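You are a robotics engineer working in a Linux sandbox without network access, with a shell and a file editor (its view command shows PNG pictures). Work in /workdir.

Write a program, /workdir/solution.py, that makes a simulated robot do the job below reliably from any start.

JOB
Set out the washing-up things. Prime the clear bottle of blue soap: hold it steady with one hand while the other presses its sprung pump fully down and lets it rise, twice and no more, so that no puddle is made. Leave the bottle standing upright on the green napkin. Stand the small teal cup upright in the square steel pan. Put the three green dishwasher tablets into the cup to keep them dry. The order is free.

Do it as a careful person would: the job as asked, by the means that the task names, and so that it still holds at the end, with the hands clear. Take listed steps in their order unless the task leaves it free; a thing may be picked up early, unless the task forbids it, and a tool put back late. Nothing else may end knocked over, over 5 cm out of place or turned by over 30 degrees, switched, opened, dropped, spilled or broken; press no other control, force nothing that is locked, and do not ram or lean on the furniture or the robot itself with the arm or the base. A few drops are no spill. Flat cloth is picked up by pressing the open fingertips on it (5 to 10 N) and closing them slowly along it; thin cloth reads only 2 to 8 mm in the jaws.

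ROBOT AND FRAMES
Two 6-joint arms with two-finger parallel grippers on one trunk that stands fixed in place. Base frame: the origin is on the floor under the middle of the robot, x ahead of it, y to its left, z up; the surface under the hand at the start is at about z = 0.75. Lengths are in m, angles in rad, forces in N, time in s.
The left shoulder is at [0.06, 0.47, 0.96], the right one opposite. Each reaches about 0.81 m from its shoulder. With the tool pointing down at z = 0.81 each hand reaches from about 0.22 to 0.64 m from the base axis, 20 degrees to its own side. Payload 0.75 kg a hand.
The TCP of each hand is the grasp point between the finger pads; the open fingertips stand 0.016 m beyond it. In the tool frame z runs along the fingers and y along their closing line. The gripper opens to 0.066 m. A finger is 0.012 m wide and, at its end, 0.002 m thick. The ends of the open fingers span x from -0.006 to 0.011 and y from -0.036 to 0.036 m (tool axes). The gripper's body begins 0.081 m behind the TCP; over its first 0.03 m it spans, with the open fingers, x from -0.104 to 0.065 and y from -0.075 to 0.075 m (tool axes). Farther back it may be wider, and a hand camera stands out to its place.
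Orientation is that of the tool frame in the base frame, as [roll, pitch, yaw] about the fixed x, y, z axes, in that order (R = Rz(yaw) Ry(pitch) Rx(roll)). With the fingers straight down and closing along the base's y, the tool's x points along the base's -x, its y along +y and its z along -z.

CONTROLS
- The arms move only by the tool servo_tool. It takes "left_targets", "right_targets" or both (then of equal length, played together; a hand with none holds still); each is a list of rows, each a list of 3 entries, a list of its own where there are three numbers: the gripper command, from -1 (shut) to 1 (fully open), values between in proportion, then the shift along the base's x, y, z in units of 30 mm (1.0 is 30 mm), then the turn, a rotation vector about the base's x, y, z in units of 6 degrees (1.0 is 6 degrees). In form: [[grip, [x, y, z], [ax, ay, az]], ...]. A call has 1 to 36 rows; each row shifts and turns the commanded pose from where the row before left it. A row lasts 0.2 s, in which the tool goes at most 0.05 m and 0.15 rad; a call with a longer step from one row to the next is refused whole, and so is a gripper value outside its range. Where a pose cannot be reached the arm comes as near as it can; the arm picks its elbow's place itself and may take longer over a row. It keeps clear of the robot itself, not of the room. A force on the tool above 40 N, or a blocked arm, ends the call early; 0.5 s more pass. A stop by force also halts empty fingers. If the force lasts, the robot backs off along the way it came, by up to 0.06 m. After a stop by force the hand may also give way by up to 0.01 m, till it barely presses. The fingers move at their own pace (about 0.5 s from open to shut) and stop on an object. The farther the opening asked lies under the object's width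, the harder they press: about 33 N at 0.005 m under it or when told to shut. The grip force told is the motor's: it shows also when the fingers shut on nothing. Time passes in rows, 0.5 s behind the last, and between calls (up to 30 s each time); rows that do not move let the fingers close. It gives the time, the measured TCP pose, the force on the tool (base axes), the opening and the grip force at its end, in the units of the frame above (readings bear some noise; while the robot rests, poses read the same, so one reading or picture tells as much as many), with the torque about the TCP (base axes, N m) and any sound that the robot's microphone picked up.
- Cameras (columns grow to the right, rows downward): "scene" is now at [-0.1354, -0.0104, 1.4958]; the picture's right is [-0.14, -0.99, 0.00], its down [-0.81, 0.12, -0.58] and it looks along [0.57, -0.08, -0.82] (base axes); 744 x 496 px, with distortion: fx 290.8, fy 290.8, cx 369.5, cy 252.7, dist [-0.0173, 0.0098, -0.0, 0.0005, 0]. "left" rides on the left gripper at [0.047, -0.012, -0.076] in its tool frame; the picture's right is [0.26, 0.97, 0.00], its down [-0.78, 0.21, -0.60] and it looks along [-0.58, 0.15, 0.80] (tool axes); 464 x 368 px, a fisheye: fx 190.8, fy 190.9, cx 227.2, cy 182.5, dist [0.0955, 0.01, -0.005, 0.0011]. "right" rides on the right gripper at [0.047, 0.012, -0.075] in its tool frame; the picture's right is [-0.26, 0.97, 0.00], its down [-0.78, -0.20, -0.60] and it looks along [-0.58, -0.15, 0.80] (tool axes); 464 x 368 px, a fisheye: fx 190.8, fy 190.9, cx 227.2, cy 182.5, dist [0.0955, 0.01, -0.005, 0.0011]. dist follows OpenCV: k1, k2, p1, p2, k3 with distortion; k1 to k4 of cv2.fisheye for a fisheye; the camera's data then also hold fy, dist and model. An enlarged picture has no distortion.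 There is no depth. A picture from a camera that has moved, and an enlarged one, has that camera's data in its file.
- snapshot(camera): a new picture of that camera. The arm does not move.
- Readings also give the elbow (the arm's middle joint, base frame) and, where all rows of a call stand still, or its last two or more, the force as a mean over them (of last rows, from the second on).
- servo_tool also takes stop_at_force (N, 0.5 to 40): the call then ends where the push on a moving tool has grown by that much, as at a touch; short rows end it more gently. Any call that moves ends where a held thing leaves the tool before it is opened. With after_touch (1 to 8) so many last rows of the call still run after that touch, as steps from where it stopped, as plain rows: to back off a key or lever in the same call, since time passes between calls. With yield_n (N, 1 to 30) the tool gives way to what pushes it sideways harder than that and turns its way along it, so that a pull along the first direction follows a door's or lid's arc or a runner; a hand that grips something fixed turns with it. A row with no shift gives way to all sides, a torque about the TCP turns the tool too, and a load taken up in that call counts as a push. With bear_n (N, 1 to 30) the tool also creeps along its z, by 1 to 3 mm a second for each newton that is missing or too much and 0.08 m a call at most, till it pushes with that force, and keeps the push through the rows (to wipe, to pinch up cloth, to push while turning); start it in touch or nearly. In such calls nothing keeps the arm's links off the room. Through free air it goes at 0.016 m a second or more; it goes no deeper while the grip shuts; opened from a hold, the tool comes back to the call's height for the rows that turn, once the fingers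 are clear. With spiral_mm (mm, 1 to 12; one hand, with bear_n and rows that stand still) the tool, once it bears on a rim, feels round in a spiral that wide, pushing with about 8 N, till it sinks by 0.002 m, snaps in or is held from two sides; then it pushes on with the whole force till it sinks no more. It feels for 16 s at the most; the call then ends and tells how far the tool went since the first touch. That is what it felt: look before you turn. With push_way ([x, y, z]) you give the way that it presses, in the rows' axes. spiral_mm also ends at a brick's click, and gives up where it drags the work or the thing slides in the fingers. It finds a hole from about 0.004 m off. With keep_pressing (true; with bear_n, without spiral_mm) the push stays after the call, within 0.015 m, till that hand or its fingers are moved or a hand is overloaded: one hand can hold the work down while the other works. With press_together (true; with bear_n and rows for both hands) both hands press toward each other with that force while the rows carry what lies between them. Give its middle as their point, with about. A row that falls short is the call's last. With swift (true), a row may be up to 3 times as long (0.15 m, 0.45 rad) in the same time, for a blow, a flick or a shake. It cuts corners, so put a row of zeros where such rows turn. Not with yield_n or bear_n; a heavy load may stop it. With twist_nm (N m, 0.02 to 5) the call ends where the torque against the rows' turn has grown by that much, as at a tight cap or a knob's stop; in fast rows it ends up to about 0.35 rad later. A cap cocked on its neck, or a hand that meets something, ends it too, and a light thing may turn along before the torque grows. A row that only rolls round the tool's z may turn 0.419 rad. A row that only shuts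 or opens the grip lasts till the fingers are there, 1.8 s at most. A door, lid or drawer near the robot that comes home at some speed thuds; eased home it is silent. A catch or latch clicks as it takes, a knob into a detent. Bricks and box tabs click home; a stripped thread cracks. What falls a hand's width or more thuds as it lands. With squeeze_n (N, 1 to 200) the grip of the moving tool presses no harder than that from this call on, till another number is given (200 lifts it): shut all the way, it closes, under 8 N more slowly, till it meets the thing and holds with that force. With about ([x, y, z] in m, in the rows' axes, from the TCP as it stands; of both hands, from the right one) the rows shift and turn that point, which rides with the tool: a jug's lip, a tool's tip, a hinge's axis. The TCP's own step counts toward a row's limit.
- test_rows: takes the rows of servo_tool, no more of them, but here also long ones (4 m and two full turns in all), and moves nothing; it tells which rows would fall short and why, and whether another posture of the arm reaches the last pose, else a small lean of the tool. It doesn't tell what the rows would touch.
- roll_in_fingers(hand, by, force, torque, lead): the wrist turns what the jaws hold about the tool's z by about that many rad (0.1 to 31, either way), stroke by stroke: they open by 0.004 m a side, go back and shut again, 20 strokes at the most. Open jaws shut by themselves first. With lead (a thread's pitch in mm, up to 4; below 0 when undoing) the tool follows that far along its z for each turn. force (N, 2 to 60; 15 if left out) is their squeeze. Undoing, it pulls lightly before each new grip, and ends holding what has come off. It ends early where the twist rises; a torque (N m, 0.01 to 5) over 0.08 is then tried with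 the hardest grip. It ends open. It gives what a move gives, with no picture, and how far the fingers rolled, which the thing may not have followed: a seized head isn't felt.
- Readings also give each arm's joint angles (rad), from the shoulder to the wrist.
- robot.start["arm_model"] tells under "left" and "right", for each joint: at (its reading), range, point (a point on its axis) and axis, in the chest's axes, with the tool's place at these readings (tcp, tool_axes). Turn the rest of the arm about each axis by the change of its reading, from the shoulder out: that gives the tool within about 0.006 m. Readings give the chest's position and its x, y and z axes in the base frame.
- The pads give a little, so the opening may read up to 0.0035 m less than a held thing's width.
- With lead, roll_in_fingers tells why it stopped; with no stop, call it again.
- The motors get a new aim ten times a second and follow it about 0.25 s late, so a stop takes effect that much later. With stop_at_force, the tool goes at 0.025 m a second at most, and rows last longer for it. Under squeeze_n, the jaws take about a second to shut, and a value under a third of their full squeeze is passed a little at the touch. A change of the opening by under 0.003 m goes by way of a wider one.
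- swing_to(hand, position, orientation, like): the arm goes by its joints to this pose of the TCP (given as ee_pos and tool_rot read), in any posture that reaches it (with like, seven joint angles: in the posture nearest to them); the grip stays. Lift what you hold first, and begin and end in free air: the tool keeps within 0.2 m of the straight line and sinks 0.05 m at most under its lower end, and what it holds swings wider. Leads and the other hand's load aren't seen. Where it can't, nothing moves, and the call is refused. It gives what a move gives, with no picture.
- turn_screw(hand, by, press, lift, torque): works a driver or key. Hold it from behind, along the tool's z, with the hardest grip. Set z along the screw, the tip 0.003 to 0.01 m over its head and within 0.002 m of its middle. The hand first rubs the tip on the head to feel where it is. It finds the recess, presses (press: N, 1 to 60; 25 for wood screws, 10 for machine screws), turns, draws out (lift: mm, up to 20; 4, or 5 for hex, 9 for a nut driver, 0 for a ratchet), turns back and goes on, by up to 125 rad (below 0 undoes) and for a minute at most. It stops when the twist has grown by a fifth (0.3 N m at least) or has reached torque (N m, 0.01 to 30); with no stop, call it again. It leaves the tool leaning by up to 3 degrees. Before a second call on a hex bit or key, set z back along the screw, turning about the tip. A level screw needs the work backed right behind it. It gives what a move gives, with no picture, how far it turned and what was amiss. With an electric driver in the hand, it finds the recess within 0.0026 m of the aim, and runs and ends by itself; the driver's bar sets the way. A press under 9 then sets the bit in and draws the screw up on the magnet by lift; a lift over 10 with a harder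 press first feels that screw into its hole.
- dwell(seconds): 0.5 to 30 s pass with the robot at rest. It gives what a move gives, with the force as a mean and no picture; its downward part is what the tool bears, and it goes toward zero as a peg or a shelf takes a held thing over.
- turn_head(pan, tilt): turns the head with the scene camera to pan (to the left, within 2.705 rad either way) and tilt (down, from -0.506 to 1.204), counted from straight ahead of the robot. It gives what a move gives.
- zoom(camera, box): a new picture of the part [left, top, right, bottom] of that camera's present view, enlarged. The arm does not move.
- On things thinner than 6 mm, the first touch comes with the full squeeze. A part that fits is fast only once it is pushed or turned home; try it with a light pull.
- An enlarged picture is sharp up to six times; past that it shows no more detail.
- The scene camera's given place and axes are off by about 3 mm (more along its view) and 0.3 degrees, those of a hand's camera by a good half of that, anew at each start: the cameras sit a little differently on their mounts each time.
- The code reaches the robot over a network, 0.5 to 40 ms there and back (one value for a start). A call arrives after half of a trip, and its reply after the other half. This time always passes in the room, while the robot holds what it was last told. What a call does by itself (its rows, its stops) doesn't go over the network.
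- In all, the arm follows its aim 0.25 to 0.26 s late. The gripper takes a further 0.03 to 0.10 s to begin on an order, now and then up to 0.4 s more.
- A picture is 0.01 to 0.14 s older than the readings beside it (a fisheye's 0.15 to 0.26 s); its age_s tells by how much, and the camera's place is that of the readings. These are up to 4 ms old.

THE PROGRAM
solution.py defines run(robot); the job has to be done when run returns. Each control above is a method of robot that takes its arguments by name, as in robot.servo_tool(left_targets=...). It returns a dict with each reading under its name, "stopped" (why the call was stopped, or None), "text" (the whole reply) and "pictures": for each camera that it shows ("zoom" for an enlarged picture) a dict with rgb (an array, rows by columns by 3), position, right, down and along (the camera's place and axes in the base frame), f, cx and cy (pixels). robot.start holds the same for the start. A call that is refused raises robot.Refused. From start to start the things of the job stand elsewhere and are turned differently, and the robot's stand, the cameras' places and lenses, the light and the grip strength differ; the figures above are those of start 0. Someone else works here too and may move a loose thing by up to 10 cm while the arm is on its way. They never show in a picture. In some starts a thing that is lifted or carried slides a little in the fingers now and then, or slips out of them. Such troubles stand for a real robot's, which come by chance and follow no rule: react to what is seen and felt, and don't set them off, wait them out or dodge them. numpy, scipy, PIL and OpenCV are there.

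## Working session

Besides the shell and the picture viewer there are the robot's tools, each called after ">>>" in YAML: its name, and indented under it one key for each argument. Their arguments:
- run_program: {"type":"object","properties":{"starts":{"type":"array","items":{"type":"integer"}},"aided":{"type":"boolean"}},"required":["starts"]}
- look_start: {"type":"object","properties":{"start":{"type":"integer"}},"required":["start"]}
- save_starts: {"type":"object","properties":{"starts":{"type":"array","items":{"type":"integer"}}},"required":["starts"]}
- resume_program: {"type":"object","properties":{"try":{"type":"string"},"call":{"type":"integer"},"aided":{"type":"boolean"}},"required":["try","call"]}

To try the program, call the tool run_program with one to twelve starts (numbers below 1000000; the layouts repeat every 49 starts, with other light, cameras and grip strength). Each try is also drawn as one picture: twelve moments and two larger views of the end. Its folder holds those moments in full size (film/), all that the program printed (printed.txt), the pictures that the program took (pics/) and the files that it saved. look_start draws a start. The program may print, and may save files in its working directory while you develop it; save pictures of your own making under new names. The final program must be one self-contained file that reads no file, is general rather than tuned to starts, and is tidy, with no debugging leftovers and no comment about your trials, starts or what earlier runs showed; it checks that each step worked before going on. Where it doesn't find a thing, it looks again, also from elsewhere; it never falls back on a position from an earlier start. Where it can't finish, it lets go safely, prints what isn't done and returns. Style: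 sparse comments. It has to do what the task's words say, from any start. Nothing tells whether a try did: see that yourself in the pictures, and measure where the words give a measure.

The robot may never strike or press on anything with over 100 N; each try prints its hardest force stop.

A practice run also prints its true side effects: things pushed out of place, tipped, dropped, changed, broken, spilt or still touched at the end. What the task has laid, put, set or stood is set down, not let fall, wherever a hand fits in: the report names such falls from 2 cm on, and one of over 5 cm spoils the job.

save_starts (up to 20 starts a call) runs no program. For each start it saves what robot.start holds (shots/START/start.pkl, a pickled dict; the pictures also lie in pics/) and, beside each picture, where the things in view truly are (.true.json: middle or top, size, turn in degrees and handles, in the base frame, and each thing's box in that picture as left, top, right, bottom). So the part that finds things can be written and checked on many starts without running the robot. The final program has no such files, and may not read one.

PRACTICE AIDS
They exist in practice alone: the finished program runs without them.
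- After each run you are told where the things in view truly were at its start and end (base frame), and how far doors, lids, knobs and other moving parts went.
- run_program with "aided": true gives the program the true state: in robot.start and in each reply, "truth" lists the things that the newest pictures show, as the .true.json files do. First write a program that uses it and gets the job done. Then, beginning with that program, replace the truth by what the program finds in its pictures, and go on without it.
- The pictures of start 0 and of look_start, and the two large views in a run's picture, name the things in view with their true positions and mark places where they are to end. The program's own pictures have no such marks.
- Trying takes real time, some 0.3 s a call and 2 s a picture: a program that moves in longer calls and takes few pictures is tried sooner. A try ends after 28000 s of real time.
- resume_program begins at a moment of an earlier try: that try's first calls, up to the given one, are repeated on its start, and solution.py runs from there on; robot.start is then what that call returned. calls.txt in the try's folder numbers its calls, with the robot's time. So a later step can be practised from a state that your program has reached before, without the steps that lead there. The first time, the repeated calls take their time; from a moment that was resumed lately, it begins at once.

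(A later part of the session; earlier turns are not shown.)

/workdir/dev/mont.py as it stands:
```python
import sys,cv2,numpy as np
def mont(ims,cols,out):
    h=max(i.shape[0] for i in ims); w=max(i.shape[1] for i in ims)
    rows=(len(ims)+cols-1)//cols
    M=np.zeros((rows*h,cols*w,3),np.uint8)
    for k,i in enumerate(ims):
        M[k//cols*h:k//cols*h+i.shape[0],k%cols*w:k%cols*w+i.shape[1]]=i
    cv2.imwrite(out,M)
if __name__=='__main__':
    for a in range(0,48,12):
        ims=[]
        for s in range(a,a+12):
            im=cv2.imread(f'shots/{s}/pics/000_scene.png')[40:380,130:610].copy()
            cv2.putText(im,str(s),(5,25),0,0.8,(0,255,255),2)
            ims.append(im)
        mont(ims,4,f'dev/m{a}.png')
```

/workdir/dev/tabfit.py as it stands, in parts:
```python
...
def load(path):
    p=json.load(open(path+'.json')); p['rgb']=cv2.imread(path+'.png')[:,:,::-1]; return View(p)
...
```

>>> run_program:
  starts: [101,102,103,0]
  aided: true

```text
start 101: the program ran to its end; ended at 82 s after 85 calls; force stops 0; side effects: none; picture: runs/022_start101/film.png
truly, at the start (base frame, m): hand soap bottle middle [0.375, -0.015, 0.828], turned 168.0 degrees; hand soap pump middle [0.376, -0.011, 0.928], slid to -0.0 (shut 0.0, open 0.013); green napkin middle [0.52, -0.26, 0.75], its own corners [[0.647, -0.091, 0.75], [0.35, -0.133, 0.75], [0.392, -0.43, 0.75], [0.689, -0.388, 0.75]], 100% lying open; brush cup middle [0.4, 0.25, 0.788], turned 180.0 degrees; cakepan top [0.55, 0.14, 0.754], turned 180.0 degrees; dishwasher tablet middle [0.289, 0.13, 0.758], turned 31.0 degrees; dishwasher tablet middle [0.294, 0.032, 0.758], turned -157.0 degrees; dishwasher tablet middle [0.502, -0.029, 0.758], turned -138.0 degrees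; bunch of keys middle [0.4, -0.28, 0.754], turned -150.0 degrees; cake pan middle [0.55, 0.14, 0.772], turned 180.0 degrees
truly, at the end (base frame, m): hand soap bottle middle [0.329, -0.188, 0.829], turned 98.0 degrees; hand soap pump middle [0.333, -0.188, 0.929], slid to -0.0 (shut 0.0, open 0.013); green napkin middle [0.52, -0.262, 0.75], its own corners [[0.65, -0.095, 0.75], [0.354, -0.135, 0.75], [0.391, -0.43, 0.75], [0.687, -0.392, 0.75]], 100% lying open; brush cup middle [0.4, 0.25, 0.788], turned 180.0 degrees; cakepan top [0.55, 0.14, 0.754], turned 180.0 degrees; dishwasher tablet middle [0.289, 0.13, 0.758], turned 31.0 degrees; dishwasher tablet middle [0.294, 0.032, 0.758], turned -157.0 degrees; dishwasher tablet middle [0.502, -0.029, 0.758], turned -138.0 degrees; bunch of keys middle [0.4, -0.281, 0.754], turned -151.0 degrees
truly, parts that move: hand soap pump slides from 0 (shut) to 13 (open) mm: -0 at the start, -0 to 13 on the way, -0 at the end
wanted gap -12.0 place err [ 1.3 -2.2] -1 gap -12.9 catch 35.9
napkin moved [ 0. -2.] catch 32.0

start 102: the program ran to its end; ended at 80 s after 81 calls; force stops 0; side effects: none; picture: runs/022_start102/film.png
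truly, at the start (base frame, m): hand soap bottle middle [0.47, -0.032, 0.828], turned -51.0 degrees; hand soap pump middle [0.467, -0.035, 0.928], slid to -0.0 (shut 0.0, open 0.013); green napkin middle [0.52, -0.26, 0.75], its own corners [[0.647, -0.091, 0.75], [0.35, -0.133, 0.75], [0.392, -0.429, 0.75], [0.689, -0.388, 0.75]], 100% lying open; brush cup middle [0.4, 0.25, 0.788], turned 180.0 degrees; cakepan top [0.55, 0.14, 0.754], turned -180.0 degrees; dishwasher tablet middle [0.415, 0.129, 0.758], turned -77.0 degrees; dishwasher tablet middle [0.248, 0.19, 0.758], turned -55.0 degrees; dishwasher tablet middle [0.354, -0.022, 0.758], turned 134.0 degrees; cake pan middle [0.55, 0.14, 0.772], turned -180.0 degrees; bunch of keys middle [0.4, -0.28, 0.754], turned -150.0 degrees
truly, at the end (base frame, m): hand soap bottle middle [0.419, -0.074, 0.828], turned 6.0 degrees; hand soap pump middle [0.419, -0.078, 0.928], slid to -0.0 (shut 0.0, open 0.013); green napkin middle [0.52, -0.26, 0.75], its own corners [[0.647, -0.091, 0.75], [0.35, -0.133, 0.75], [0.392, -0.429, 0.75], [0.689, -0.388, 0.75]], 100% lying open; brush cup middle [0.4, 0.25, 0.788], turned 180.0 degrees; cakepan top [0.55, 0.14, 0.754], turned -180.0 degrees; dishwasher tablet middle [0.415, 0.129, 0.758], turned -77.0 degrees; dishwasher tablet middle [0.248, 0.19, 0.758], turned -55.0 degrees; dishwasher tablet middle [0.354, -0.022, 0.758], turned 134.0 degrees; bunch of keys middle [0.4, -0.28, 0.754], turned -150.0 degrees
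truly, parts that move: hand soap pump slides from 0 (shut) to 13 (open) mm: -0 at the start, -0 to 13 on the way, -0 at the end
wanted gap 12.0 place err [-0.2 -1.9] -1 gap 10.2 catch 12.8
napkin moved [0. 0.] catch 13.9

start 103: the program ran to its end; ended at 84 s after 81 calls; force stops 0; side effects: none; picture: runs/022_start103/film.png
truly, at the start (base frame, m): hand soap bottle middle [0.399, 0.015, 0.828], turned -96.0 degrees; hand soap pump middle [0.395, 0.015, 0.928], slid to -0.0 (shut 0.0, open 0.013); green napkin middle [0.52, -0.21, 0.75], its own corners [[0.647, -0.041, 0.75], [0.35, -0.083, 0.75], [0.392, -0.38, 0.75], [0.689, -0.338, 0.75]], 100% lying open; brush cup middle [0.4, 0.3, 0.788], turned 180.0 degrees; cakepan top [0.55, 0.19, 0.754], turned 180.0 degrees; dishwasher tablet middle [0.279, 0.187, 0.758], turned 17.0 degrees; dishwasher tablet middle [0.29, 0.023, 0.758], turned 107.0 degrees; dishwasher tablet middle [0.413, 0.09, 0.758], turned -170.0 degrees; bunch of keys middle [0.4, -0.23, 0.754], turned -150.0 degrees; cake pan middle [0.55, 0.19, 0.772], turned 180.0 degrees
truly, at the end (base frame, m): hand soap bottle middle [0.383, -0.011, 0.828], turned 9.0 degrees; hand soap pump middle [0.384, -0.015, 0.928], slid to -0.0 (shut 0.0, open 0.013); green napkin middle [0.52, -0.21, 0.75], its own corners [[0.647, -0.041, 0.75], [0.35, -0.083, 0.75], [0.392, -0.38, 0.75], [0.689, -0.338, 0.75]], 100% lying open; brush cup middle [0.4, 0.3, 0.788], turned 180.0 degrees; cakepan top [0.55, 0.19, 0.754], turned 180.0 degrees; dishwasher tablet middle [0.279, 0.187, 0.758], turned 17.0 degrees; dishwasher tablet middle [0.29, 0.023, 0.758], turned 107.0 degrees; dishwasher tablet middle [0.413, 0.09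, 0.758], turned -170.0 degrees; bunch of keys middle [0.4, -0.23, 0.754], turned -150.0 degrees
truly, parts that move: hand soap pump slides from 0 (shut) to 13 (open) mm: -0 at the start, -0 to 13 on the way, -0 at the end
wanted gap 24.0 place err [-8.2  2.1] 1 gap 27.2 catch -4.2
napkin moved [0. 0.] catch -4.2

start 0: the program ran to its end; ended at 84 s after 83 calls; force stops 0; side effects: none; picture: runs/022_start0/film.png
truly, at the start (base frame, m): hand soap bottle middle [0.389, -0.027, 0.828], turned 178.0 degrees; hand soap pump middle [0.389, -0.023, 0.928], slid to -0.0 (shut 0.0, open 0.013); green napkin middle [0.52, -0.26, 0.75], its own corners [[0.647, -0.091, 0.75], [0.35, -0.133, 0.75], [0.392, -0.43, 0.75], [0.689, -0.388, 0.75]], 100% lying open; brush cup middle [0.4, 0.25, 0.788], turned 180.0 degrees; cakepan top [0.55, 0.14, 0.754], turned 180.0 degrees; dishwasher tablet middle [0.396, 0.129, 0.758], turned -81.0 degrees; dishwasher tablet middle [0.312, 0.131, 0.758], turned -93.0 degrees; dishwasher tablet middle [0.299, 0.016, 0.758], turned -5.0 degrees; cake pan middle [0.55, 0.14, 0.772], turned 180.0 degrees; bunch of keys middle [0.4, -0.28, 0.754], turned -150.0 degrees
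truly, at the end (base frame, m): hand soap bottle middle [0.307, -0.198, 0.828], turned 97.0 degrees; hand soap pump middle [0.311, -0.197, 0.928], slid to -0.0 (shut 0.0, open 0.013); green napkin middle [0.519, -0.26, 0.75], its own corners [[0.647, -0.091, 0.75], [0.35, -0.133, 0.75], [0.392, -0.429, 0.75], [0.689, -0.388, 0.75]], 100% lying open; brush cup middle [0.4, 0.25, 0.788], turned 180.0 degrees; cakepan top [0.55, 0.14, 0.754], turned 180.0 degrees; dishwasher tablet middle [0.396, 0.129, 0.758], turned -81.0 degrees; dishwasher tablet middle [0.312, 0.131, 0.758], turned -93.0 degrees; dishwasher tablet middle [0.299, 0.016, 0.758], turned -5.0 degrees; bunch of keys middle [0.4, -0.28, 0.754], turned -150.0 degrees
truly, parts that move: hand soap pump slides from 0 (shut) to 13 (open) mm: -0 at the start, -0 to 13 on the way, -0 at the end
wanted gap 18.0 place err [ 6. -8.] -1 gap 13.2 catch 9.8
napkin moved [-1.  0.] catch 10.5
```

```bash
cd /workdir; python - <<'EOF'
import pickle,glob,cv2,numpy as np,sys
sys.path.insert(0,'dev')
from mont import mont
ims=[]
for r in ('101','102','103','0'):
    f=sorted(glob.glob(f'runs/022_start{r}/s*.pkl'))[-1]
    p,t=pickle.load(open(f,'rb')); im=np.ascontiguousarray(np.asarray(p['rgb'])[:,:,::-1])
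    ims.append(cv2.resize(im[80:400,330:650],None,fx=1.2,fy=1.2))
mont(ims,4,'dev/v.png')
EOF
grep -h -E "press|pump d|FINAL" runs/022_start10[13]/trace.txt | cut -c1-150
```

```text
  FINAL bot err [-0.3 -1.3 -0.9] q 0.87 pitch 80 stretch 0.549
 r press[4.0, 2.6] p [ 334.8 -183.7  926.4] w 37.6 g 32.0 F [ 6.8  7.3 13.1] dt 3.1 | bot 332 -189 750 t0; pump 0.1
  FINAL bot err [-0.8  2.2  0.5] q 0.83 pitch 29 stretch 0.531
 l press[10] p [ 326.  -169.   914.5] w 60.0 g 0.1 F [-3.2  4.  12.5] dt 2.7 | bot 329 -188 750 t0
  pump depth -1.3 tips [ 1.  -3.7 19.2] Fh [-3.2  4.  12.5] 
  FINAL bot err [-0.   0.9  0.2] q 0.75 pitch 57 stretch 0.351
 r press[12] p [ 324.  -193.   944.7] w 0.0 g 22.3 F [ 0.3 -2.6 18.3] dt 2.7 | bot 329 -187 750 t0; pump 13.0
  pump depth 11.8 tips [ 2.1 -4.1 19.2] Fh [-0.4  0.7 12.7] 
  pump depth -1.1 tips [ 1.6 -3.6 18.9] Fh [-1.3  2.6 13.1] 
 r press[12] p [ 327.  -195.   944.6] w 0.0 g 22.9 F [ 0.1 -1.8 18.5] dt 2.6 | bot 330 -187 750 t0; pump 13.0
  pump depth 11.9 tips [ 2.1 -4.6 19.1] Fh [-0.9  1.6 12.9] 
  pump depth -1.1 tips [ 1.7 -3.3 19.1] Fh [-0.6  2.1 12.8] 
  FINAL bot err [-0.3  0.1 -1.1] q 0.57 pitch 63 stretch 0.551
 r press[4.0, 2.6] p [386.4  -8.2 930.5] w 37.4 g 33.3 F [11.2 10.9  6.3] dt 3.1 | bot 383 -10 750 t1; pump 0.3
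  FINAL bot err [-2.3 -0.2 -0.9] q 0.76 pitch 26 stretch 0.421
 r press[10] p [396.4 -33.  919.8] w 60.5 g 0.0 F [-1.  -1.6 13.7] dt 2.7 | 
  pump depth -1.4 tips [-0.6 -5.1 19.2] Fh [-1.  -1.6 13.7] 
  FINAL bot err [-1.   0.2  0.3] q 0.87 pitch 55 stretch 0.493
 l press[12] p [384.8   0.3 951.2] w 0.0 g 26.5 F [ 1.   0.4 13.8] dt 2.7 | pump 13.0
  pump depth 11.8 tips [ 0.2 -4.8 19.2] Fh [-1.6 -2.4 14.5] 
  pump depth -1.1 tips [ 0.4 -4.7 19.3] Fh [-1.  -1.5 14.2] 
 l press[12] p [380.1  -0.6 951.3] w 0.0 g 26.2 F [ 4.4 -3.1 13.7] dt 2.5 | pump 13.0
  pump depth 11.9 tips [ 1.2 -4.4 19.4] Fh [-1.1 -0.4 14. ] 
  pump depth -1.4 tips [ 0.7 -4.5 19.3] Fh [-0.9 -1.1 12.8] 
```

View /workdir/dev/v.png

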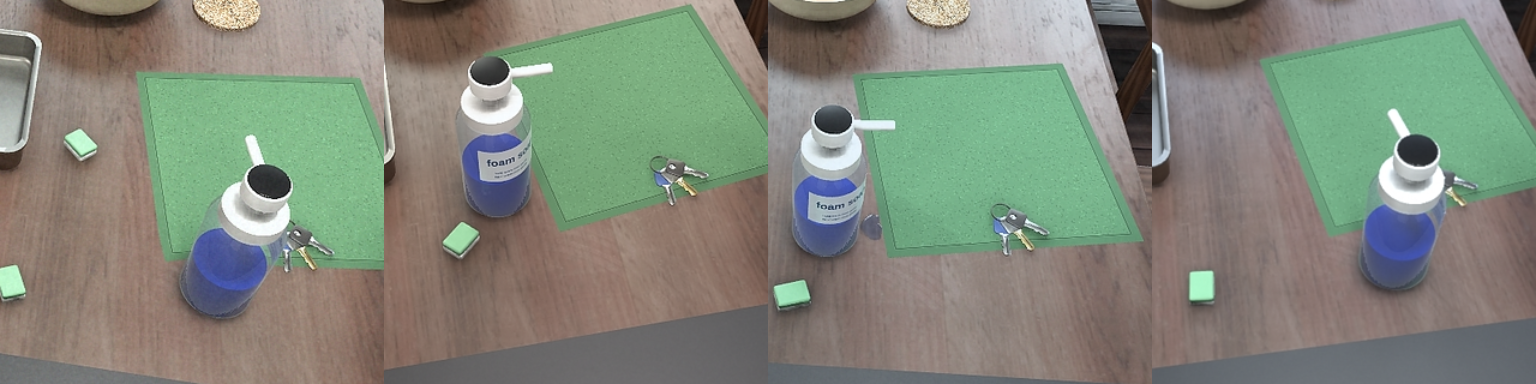

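```bash
cd /workdir && ls && wc -l src/*.py dev/*.py && cat src/a_core.py
```

```text
dev
pics
runs
shots
solution.py
src
start0
   522 src/a_core.py
   344 src/b_plan.py
   242 src/d_job.py
    20 dev/an1.py
    16 dev/dbg.py
    46 dev/e1.py
    31 dev/e10.py
    38 dev/e11.py
    40 dev/e12.py
    51 dev/e13.py
    15 dev/e14.py
    15 dev/e15.py
    35 dev/e2.py
    23 dev/e3.py
    25 dev/e4.py
    49 dev/e5.py
    30 dev/e6.py
    32 dev/e7.py
    46 dev/e8.py
    51 dev/e9.py
    18 dev/geo.py
    31 dev/geo2.py
    56 dev/geo3.py
    40 dev/geo4.py
    81 dev/lib0.py
    16 dev/mont.py
     8 dev/nap.py
     8 dev/plan2.py
    11 dev/plan3.py
    17 dev/plan4.py
    25 dev/plan_test.py
    54 dev/pnp.py
    12 dev/show.py
    14 dev/summ.py
     7 dev/surv.py
     8 dev/t1.py
    27 dev/tabfit.py
    58 dev/trace.py
    21 dev/truth_survey.py
   150 dev/vis0.py
  2333 total
"""Prime the soap bottle, stand it on the napkin, put the tablets in the cup and the cup in the pan."""
from collections import namedtuple
from copy import copy
from functools import lru_cache, partial
from itertools import islice, product

import cv2
import numpy as np
from scipy.ndimage import map_coordinates
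from scipy.spatial import cKDTree
from scipy.spatial.transform import Rotation

TABLE = 0.75
UP = np.array([0.0, 0.0, 1.0])
DEG = np.pi / 180


class Trouble(Exception):
    """A step did not work out; the caller looks again and retries."""


def norm(v):
    return float(np.linalg.norm(v))


def wrap(angle, period=2 * np.pi):
    return (angle + period / 2) % period - period / 2


def level(azimuth):
    return np.array([np.cos(azimuth), np.sin(azimuth), 0.0])


def bearing(v):
    return float(np.arctan2(v[1], v[0]))


def at_height(p, z):
    return np.array([p[0], p[1], z])


def turn(vector):
    return Rotation.from_rotvec(vector).as_matrix()


def turn_of(R):
    return Rotation.from_matrix(R).as_rotvec()


def about(axis, angle):
    c, s = np.cos(angle), np.sin(angle)
    i, j = (axis + 1) % 3, (axis + 2) % 3
    R = np.eye(3)
    R[i, i], R[i, j], R[j, i], R[j, j] = c, -s, s, c
    return R


# ---------------------------------------------------------------- arms

SHOULDER = {"left": np.array([0.06, 0.47, 0.96]), "right": np.array([0.06, -0.47, 0.96])}
MIRROR = {"left": -1, "right": 1}
UPPER_ARM, FOREARM, HAND, ELBOW_BEND = 0.3059, 0.3, 0.1998, 0.1974
JOINT_LOW = np.array([-3.05, -1.81, 0.04, -3.05, -1.83, -3.05])
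JOINT_HIGH = np.array([3.05, 1.22, 3.10, 3.05, 2.19, 3.05])
FRICTION_LAG = np.array([0.0035, 0.019, 0.010, 0.006, 0.006, 0.006])
LEVEL_TOOL = np.array([[0.0, 0.0, 1.0], [0.0, 1.0, 0.0], [-1.0, 0.0, 0.0]])
OPEN = 0.066
TIP = np.array([0.004, 0.0, 0.0155])


def tool(azimuth, pitch, roll=0.0):
    """Fingers along the azimuth, pitched down from level; with roll pi the camera is on top."""
    return about(2, azimuth) @ about(1, pitch) @ LEVEL_TOOL @ about(2, roll)


def forward(side, q):
    s = MIRROR[side]
    upper, fore = q[1] + ELBOW_BEND, q[1] + q[2]
    waist = about(2, s * q[0])
    wrist = waist @ [UPPER_ARM * np.sin(upper) + FOREARM * np.sin(fore), 0,
                     UPPER_ARM * np.cos(upper) + FOREARM * np.cos(fore)]
    R = waist @ about(1, fore - np.pi / 2) @ about(0, s * q[3]) @ about(1, q[4]) @ about(0, s * q[5]) @ LEVEL_TOOL
    return SHOULDER[side] + wrist + HAND * R[:, 2], R


def stretch(side, p, R):
    return norm(p - HAND * R[:, 2] - SHOULDER[side])


def inverse(side, p, R, bend):
    """Joint angles for a tool pose, with the wrist bent down (+1) or up (-1)."""
    s = MIRROR[side]
    w = p - HAND * R[:, 2] - SHOULDER[side]
    span = min(norm(w), UPPER_ARM + FOREARM - 1e-4)
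    slope = np.arctan2(np.hypot(w[0], w[1]), w[2])
    upper = slope - np.arccos((UPPER_ARM ** 2 + span ** 2 - FOREARM ** 2) / (2 * UPPER_ARM * span))
    fore = slope + np.arccos((FOREARM ** 2 + span ** 2 - UPPER_ARM ** 2) / (2 * FOREARM * span))
    M = (about(2, bearing(w)) @ about(1, fore - np.pi / 2)).T @ R @ LEVEL_TOOL.T
    return np.array([s * bearing(w), upper - ELBOW_BEND, fore - upper + ELBOW_BEND,
                     s * np.arctan2(bend * M[1, 0], -bend * M[2, 0]), bend * np.arccos(np.clip(M[0, 0], -1, 1)),
                     s * np.arctan2(bend * M[0, 1], bend * M[0, 2])])


def finger(width, sign, *sections):
    """Points round a finger at some distances from its tip, in tool axes."""
    return np.array([[x, sign * (width / 2 + y), TIP[2] - d] for d in sections
                     for x in np.linspace(-0.0006 - 0.36 * d, 0.0089 + 0.205 * d, 3)
                     for y in (0.09 * d, 0.0025 + 0.4 * d)])


class Arm:
    def __init__(self, rig, side):
        self.rig, self.side = rig, side
        self.lag = np.zeros(6)
        self.opening = OPEN
        self.mount = np.zeros(3)
        self.load = None

    def read(self, name):
        return np.array(self.rig.now[f"{self.side}_{name}"], float)

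    @property
    def p(self):
        return self.read("ee_pos")

    @property
    def R(self):
        return Rotation.from_euler("xyz", self.read("tool_rot")).as_matrix()

    @property
    def q(self):
        return np.delete(self.read("joint angles"), 2)

    @property
    def bend(self):
        return 1 if self.q[4] > 0 else -1

    @property
    def width(self):
        return float(self.read("grip_width"))

    def send(self, rows, **options):
        """Play rows, and keep track of where each joint stands within its friction play."""
        before = self.q
        p, R = forward(self.side, before + self.lag)
        for _, shift, spin in rows:
            p, R = p + 0.03 * np.array(shift), turn(6 * DEG * np.array(spin)) @ R
        stopped = self.rig.call("servo_tool", **{self.side + "_targets": rows}, **options)["stopped"]
        play = wrap(inverse(self.side, p, R, self.bend) - self.q)
        self.lag = np.zeros(6) if stopped else np.clip(play, -FRICTION_LAG, FRICTION_LAG)
        return stopped

    def row(self, shift=(0, 0, 0), spin=(0, 0, 0)):
        grip = float(np.clip(2 * self.opening / OPEN - 1, -1, 1))
        return [grip, [float(v) / 0.03 for v in shift], [float(v) / (6 * DEG) for v in spin]]

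    def move(self, p, R=None, step=0.024, **options):
        """Go in a straight line, leading each joint by its friction lag. Gives the reason of a stop."""
        p0, R0 = self.p, self.R
        spin = np.zeros(3) if R is None else turn_of(R @ R0.T)
        count = int(np.ceil(max(norm(p - p0) / step, norm(spin) / 0.1, 1)))
        q, lag = inverse(self.side, p0, R0, self.bend), self.lag
        aim = forward(self.side, q + lag)
        rows = []
        for t in np.arange(1, count + 1) / count:
            q, before = inverse(self.side, p0 + t * (p - p0), turn(t * spin) @ R0, self.bend), q
            change = wrap(q - before)
            lag = np.where(np.abs(change) > 0.002 / count, np.sign(change) * FRICTION_LAG, lag)
            aim, last = forward(self.side, q + lag), aim
            shift, twist = aim[0] - last[0], turn_of(aim[1] @ last[1].T)
            parts = int(np.ceil(max(norm(shift) / 0.045, norm(twist) / 0.14, 1)))
            rows += [self.row(shift / parts, twist / parts)] * parts
        for i in range(0, len(rows), 36):
            stopped = self.send(rows[i:i + 36], **options)
            if stopped:
                return stopped
        self.lag = lag
        return None

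    def go(self, p, R=None, step=0.024, within=None):
        """A move through free air, repeated until the reading is close enough."""
        R = self.R if R is None else R
        for _ in range(3):
            stopped = self.move(p, R, step)
            if stopped:
                raise Trouble(f"the {self.side} arm was stopped: {stopped}")
            if within is None or norm(self.p - p) < within:
                return

    def swing(self, goal):
        """Go by the joints to these angles, in short stretches so that the way is known."""
        start = self.q
        count = int(np.abs(goal - start).max() / 1.2) + 1
        for t in np.arange(1, count + 1) / count:
            q = start + t * (goal - start)
            p, R = forward(self.side, q)
            reply = self.rig.call("swing_to", hand=self.side, position=p.tolist(), like=np.insert(q, 2, 0).tolist(),
                                  orientation=Rotation.from_matrix(R).as_euler("xyz").tolist())
            if reply["stopped"]:
                raise Trouble(f"the {self.side} arm was stopped: {reply['stopped']}")
        self.lag = np.sign(goal - start) * FRICTION_LAG

    def press(self, force, seconds=2.0, **options):
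        """Creep straight down until the tool bears with this force."""
        return self.send([self.row()] * round(seconds / 0.2), bear_n=force, push_way=[0, 0, -1], **options)

    def rise(self, height):
        """Lift by at least this much, also when the command lies below the tool after a push."""
        goal = self.p[2] + height
        for _ in range(12):
            missing = goal - self.p[2]
            if missing < 0.002:
                return
            self.send([self.row(UP * (missing + 0.006) / 3)] * 3)
        raise Trouble(f"the {self.side} arm does not rise")

    def jaws(self, opening, **options):
        self.opening = opening
        self.send([self.row()], **options)
        return self.width

    def look(self, target, radius):
        """An enlarged picture of a ball round the target, with the fingers masked out."""
        view = self.rig.zoom(self.side, self.camera(), target, radius)
        view.position = view.position - self.R @ self.mount
        for sign in (-1, 1):
            view.hide(finger(self.width, sign, 0, 0.06) @ self.R.T + self.p)
        if self.load is not None:
            view.hide(self.load @ self.R.T + self.p)
        return view

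    def camera(self):
        start = self.rig.start
        view = View(start["pictures"][self.side])
        R = self.R @ Rotation.from_euler("xyz", start[self.side + "_tool_rot"]).as_matrix().T
        view.position = self.p + R @ (view.position - start[self.side + "_ee_pos"])
        view.axes = R @ view.axes
        return view

    def find_mount(self):
        """The camera sits a little off its given place; the fingertips in its picture show how far."""
        view = self.rig.zoom(self.side, self.camera(), self.p + self.R @ TIP, 0.055)

        def shape(x):
            return [Part((finger(self.width, sign, *span) + x) @ self.R.T + self.p, feature, hiders)
                    for span, feature, pair in (((0, 0.045), "black", ([2], [3])), ((0.044, 0.05), None, ([], [])))
                    for sign, hiders in zip((1, -1), pair)]

        x, quality = fit(view, shape, np.zeros(3), [0.002] * 3, (14, 8, 4, 2))
        if quality > 0.5 and norm(x) < 0.007:
            self.mount = x


class Rig:
    def __init__(self, robot):
        self.robot = robot
        self.start = robot.start
        self.now = dict(robot.start)
        self.scene = View(robot.start["pictures"]["scene"])
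        self.left, self.right = Arm(self, "left"), Arm(self, "right")

    def call(self, name, **arguments):
        try:
            reply = getattr(self.robot, name)(**arguments)
        except self.robot.Refused as refusal:
            raise Trouble(f"{name} was refused: {refusal}") from None
        self.now.update(reply)
        return reply

    def zoom(self, name, camera, target, radius):
        ball = np.vstack([np.eye(3), -np.eye(3)]) @ camera.axes.T * radius + target
        return self.enlarge(name, camera, ball[[0, 1, 3, 4]])

    def enlarge(self, name, camera, points):
        uv = camera.project(points)
        low = np.clip(uv.min(0), 0, camera.size - 40)
        high = np.clip(uv.max(0), low + 30, camera.size - 1)
        return View(self.call("zoom", camera=name, box=[int(v) for v in (*low, *high)])["pictures"]["zoom"])


# ---------------------------------------------------------------- pictures

Part = namedtuple("Part", "points feature hiders", defaults=(None, ()))


class View:
    def __init__(self, picture):
        self.rgb = np.asarray(picture["rgb"], np.float32)
        self.size = np.array(self.rgb.shape[1::-1])
        self.position = np.array(picture["position"], float)
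        u, _, v = np.linalg.svd(np.column_stack([picture[k] for k in ("right", "down", "along")]))
        self.axes = u @ v
        self.f = np.array([picture["f"], picture.get("fy", picture["f"])])
        self.centre = np.array([picture["cx"], picture["cy"]])
        self.model, self.dist = picture.get("model"), picture.get("dist")
        self.hidden = np.zeros(self.rgb.shape[:2], np.uint8)
        self.features = {}

    def project(self, points):
        x, y, z = ((np.atleast_2d(points) - self.position) @ self.axes).T
        if self.model == "fisheye":
            r = np.hypot(x, y) + 1e-12
            angle = np.arctan2(r, z)
            scale = angle * np.polyval([*self.dist[::-1], 1], angle ** 2) / r
        else:
            scale = 1 / np.maximum(z, 0.005)
            if self.model:
                scale = scale * np.polyval([self.dist[1], self.dist[0], 1], (x * x + y * y) * scale ** 2)
        return np.column_stack([x * scale, y * scale]) * self.f + self.centre

    def on_plane(self, uv, z):
        """Where pixels of an enlarged picture meet the level plane at z."""
        uv = np.atleast_2d(uv)
        rays = np.column_stack([(uv - self.centre) / self.f, np.ones(len(uv))]) @ self.axes.T
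        return self.position + rays * ((z - self.position[2]) / rays[:, 2:])

    def pixels(self, length, at):
        return length * self.f[0] / max((at - self.position) @ self.axes[:, 2], 0.02)

    def hide(self, points):
        hull = cv2.convexHull(np.round(self.project(points)).astype(np.int32))
        cv2.fillConvexPoly(self.hidden, hull, 1)
        cv2.polylines(self.hidden, [hull], True, 1, 9)

    def shows(self, uv):
        x, y = np.clip(np.round(uv).astype(int), 0, self.size - 1).T
        return (uv > 3).all(1) & (uv < self.size - 4).all(1) & (self.hidden[y, x] == 0)

    def feature(self, name):
        if name not in self.features:
            self.features[name] = cv2.GaussianBlur(colour(self.rgb, name), (0, 0), 0.8)
        return self.features[name]


def colour(rgb, name):
    """How much each pixel looks like the named surface."""
    r, g, b = np.moveaxis(rgb, -1, 0)
    total = r + g + b + 30
    if name == "white":
        return 0.5 * np.log(np.minimum(np.minimum(r, g), b) + 40)
    if name == "black":
        return -0.5 * np.log(np.maximum(np.maximum(r, g), b) + 40)
    if name == "blue":
        return 2 * (b - np.maximum(r, g)) / total
    if name == "teal":
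        return np.minimum((g + b - 2 * r) / total, 0.25)
    if name == "green":
        return 2 * (2 * g - r - b) / total
    if name == "tablet":
        return np.minimum(2 * (2 * g - r - b) / total, 0.3) + 0.3 * np.log(g + 40)
    raise ValueError(name)


def sample(image, uv):
    return map_coordinates(image, [uv[..., 1], uv[..., 0]], order=1, mode="nearest")


def outline(view, parts, index, gap):
    """Evenly spaced visible points on a convex part's outline: corner pairs, shares, pixels and normals."""
    uv = view.project(parts[index].points)
    a = cv2.convexHull(uv.astype(np.float32), returnPoints=False).ravel()
    b = np.roll(a, -1)
    side = uv[b] - uv[a]
    length = np.hypot(*side.T) + 1e-9
    end = np.cumsum(length)
    along = np.arange(gap / 2, end[-1], max(gap, end[-1] / 400))
    k = np.searchsorted(end, along)
    share = (1 - (end[k] - along) / length[k])[:, None]
    pixel = uv[a[k]] + share * side[k]
    normal = side[k][:, ::-1] * [1, -1] / length[k, None]
    normal *= np.sign(np.sum((pixel - uv[a].mean(0)) * normal))
    keep = view.shows(pixel)
    for hider in parts[index].hiders:
        hull = cv2.convexHull(view.project(parts[hider].points).astype(np.float32))
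        keep &= np.array([cv2.pointPolygonTest(hull, tuple(map(float, p)), True) < -3 for p in pixel], bool)
    return a[k][keep], b[k][keep], share[keep], pixel[keep], normal[keep]


def edges(image, pixel, normal, reach):
    """How far along each normal the image steps down most, and whether it clearly does."""
    offset = np.arange(-reach - 1.5, reach + 1.6, 0.5)
    line = pixel[:, None] + offset[:, None] * normal[:, None]
    aside = (normal[:, ::-1] * [1.5, -1.5])[:, None]
    profile = (sample(image, line) + sample(image, line + aside) + sample(image, line - aside)) / 3
    drop, offset = profile[:, :-4] - profile[:, 4:], offset[2:-2]
    peak = (drop[:, 1:-1] >= drop[:, :-2]) & (drop[:, 1:-1] > drop[:, 2:])
    score = np.where(peak, drop[:, 1:-1], 0) * np.exp(-0.5 * (offset[1:-1] / reach) ** 2)
    rows, k = np.arange(len(pixel)), score.argmax(1) + 1
    before, here, after = drop[rows, k - 1], drop[rows, k], drop[rows, k + 1]
    distance = offset[k] + 0.25 * (before - after) / np.minimum(before - 2 * here + after, -1e-9)
    return distance, (score.max(1) > 0) & (here > 0.03)


def fit(view, shape, x0, sigma, reaches=(10, 6, 3, 2), gap=4):
    """Fit the outlines of shape(x) to the picture. Gives x and the share of the outline that was found."""
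    x0, sigma = np.array(x0, float), np.array(sigma, float)
    x = x0.copy()
    for reach in reaches:
        parts, found, total = shape(x), [], 0
        for i, part in enumerate(parts):
            if part.feature:
                a, b, share, pixel, normal = outline(view, parts, i, gap)
                total += len(a)
                if len(a):
                    distance, ok = edges(view.feature(part.feature), pixel, normal, reach)
                    found.append((i, a[ok], b[ok], share[ok], normal[ok], (pixel + distance[:, None] * normal)[ok]))
        if sum(len(f[1]) for f in found) < 8:
            return x, 0.0

        def misfit(y):
            now = shape(y)
            return np.concatenate([
                np.sum((view.project(now[i].points[a] * (1 - share) + now[i].points[b] * share) - edge) * normal, 1)
                for i, a, b, share, normal, edge in found])

        for _ in range(4):
            r = misfit(x)
            J = np.column_stack([(misfit(x + 0.01 * e) - r) / 0.01 for e in np.diag(sigma)])
            weight = 1 / (1 + (r / max(0.7, reach / 4)) ** 2) / 9
            H = J.T @ (J * weight[:, None]) + np.eye(len(x))
            x = x - sigma * np.linalg.solve(H, J.T @ (weight * r) + (x - x0) / sigma)
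    return x, float(np.sum(np.abs(misfit(x)) < 1.5) / total)


def search(view, parts, reach, depths=(1,)):
    """The shift of the parts, up to reach across the view, that lays their outlines best on the picture."""
    middle = parts[0].points.mean(0)
    span = int(min(view.pixels(reach, middle), 150)) // 2 * 2 + 2
    shifts = np.arange(-span, span + 1, 2)
    nearness = 1 - 0.15 * (shifts[:, None] ** 2 + shifts ** 2) / span ** 2
    slopes = {name: [np.pad(g * (view.hidden == 0), span) for g in np.gradient(cv2.GaussianBlur(view.feature(name), (0, 0), 2))]
              for name in {part.feature for part in parts} - {None}}
    best = (-1, np.zeros(3))
    for depth in depths:
        away = (middle - view.position) * (depth - 1)
        moved = [part._replace(points=part.points + away) for part in parts]
        score, count = np.zeros(nearness.shape), 10
        for i, part in enumerate(moved):
            if part.feature:
                pixel, normal = outline(view, moved, i, 6)[3:]
                for (x, y), (nx, ny) in zip(np.round(pixel).astype(int), normal):
                    gy, gx = (g[y:y + 2 * span + 1:2, x:x + 2 * span + 1:2] for g in slopes[part.feature])
                    score += np.clip(-(gx * nx + gy * ny) - 0.5 * np.abs(gx * ny - gy * nx), 0, 0.02)
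                count += len(pixel)
        score *= nearness / count
        if score.max() > best[0]:
            row, column = np.unravel_index(score.argmax(), score.shape)
            across = view.axes[:, :2] @ shifts[[column, row]] / view.pixels(1, middle + away)
            best = (score.max(), away + across)
    return best[1]


def locate(view, shape, x0, sigma, reach, depths=(0.9, 0.95, 1, 1.05, 1.1)):
    x = np.array(x0, float)
    x[:3] += search(view, shape(x), reach, depths)
    return fit(view, shape, x, sigma)


# ---------------------------------------------------------------- the things
# A pose is [x, y, z, lean about x, lean about y, yaw] of the collar's middle, the cup's rim or a tablet's top.

COLLAR_Z, BOTTLE_RADIUS, BOTTLE_TOP, PUMP_TOP, STROKE, SPOUT = 0.144, 0.039, 0.013, 0.05, 0.013, 0.062
CUP_HEIGHT, CUP_RADIUS, CUP_BORE = 0.075, 0.0317, 0.0285
TABLET = np.array([0.036, 0.026, 0.016])
PAN_HALF, PAN_HEIGHT, NAPKIN_HALF = 0.1, 0.045, 0.15


def ring(radius, z):
    angle = np.arange(40) * np.pi / 20
    return np.column_stack([radius * np.cos(angle), radius * np.sin(angle), np.full(40, z)])


def drum(radius, low, high):
    return np.vstack([ring(radius, low), ring(radius, high)])


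def rounded(a, b, radius, z):
    angle = ((np.arange(4)[:, None] + np.linspace(0, 1, 5)) * np.pi / 2).ravel()
    corner = np.repeat([[1, 1], [-1, 1], [-1, -1], [1, -1]], 5, 0) * [a - radius, b - radius]
    return np.column_stack([corner + radius * np.column_stack([np.cos(angle), np.sin(angle)]), np.full(20, z)])


def frame(x):
    return turn([x[3], x[4], 0]) @ about(2, x[5])


def placed(parts, x):
    R = frame(x)
    return [part._replace(points=part.points @ R.T + x[:3]) for part in parts]


def pose(p, yaw=0.0):
    return np.array([*p, 0, 0, yaw], float)


NOZZLE = np.vstack([ring(0.0055, 0.02), ring(0.0045, 0.061)])[:, [2, 0, 1]] + [0, 0, 0.038]
BOTTLE_PARTS = [Part(drum(0.031, -0.008, 0.009), "white", [1, 4, 6]),
                Part(drum(0.021, 0.031, 0.0475), "white", [0, 2, 4, 6]),
                Part(drum(0.0186, 0.0478, 0.0488), "black"),
                Part(drum(0.0367, -0.1405, -0.0805), "blue", [0, 1, 6]),
                Part(drum(0.011, 0.009, 0.031)),
                Part(ring(0.031, 0.009), "white", [1, 4, 6]),
                Part(NOZZLE)]
CUP_PARTS = [Part(np.vstack([ring(CUP_RADIUS - 0.001, 0), ring(CUP_RADIUS, -0.002),
                             ring(0.0278, -0.072), ring(0.026, -CUP_HEIGHT)]), "teal")]
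TABLET_PARTS = [Part(np.vstack([rounded(0.0165, 0.0114, 0.0015, 0), rounded(0.018, 0.0129, 0.003, -0.002),
                                rounded(0.018, 0.0129, 0.003, -0.004)]), "green")]


def bottle_shape(x):
    """A seventh number is how far the pump is down."""
    down = x[6] * UP if len(x) > 6 else 0
    return placed([part._replace(points=part.points - down) if i in (1, 2, 6) else part
                   for i, part in enumerate(BOTTLE_PARTS)], x)


def cup_shape(x):
    return placed(CUP_PARTS, x)


def tablet_shape(x):
    return placed(TABLET_PARTS, x)
```

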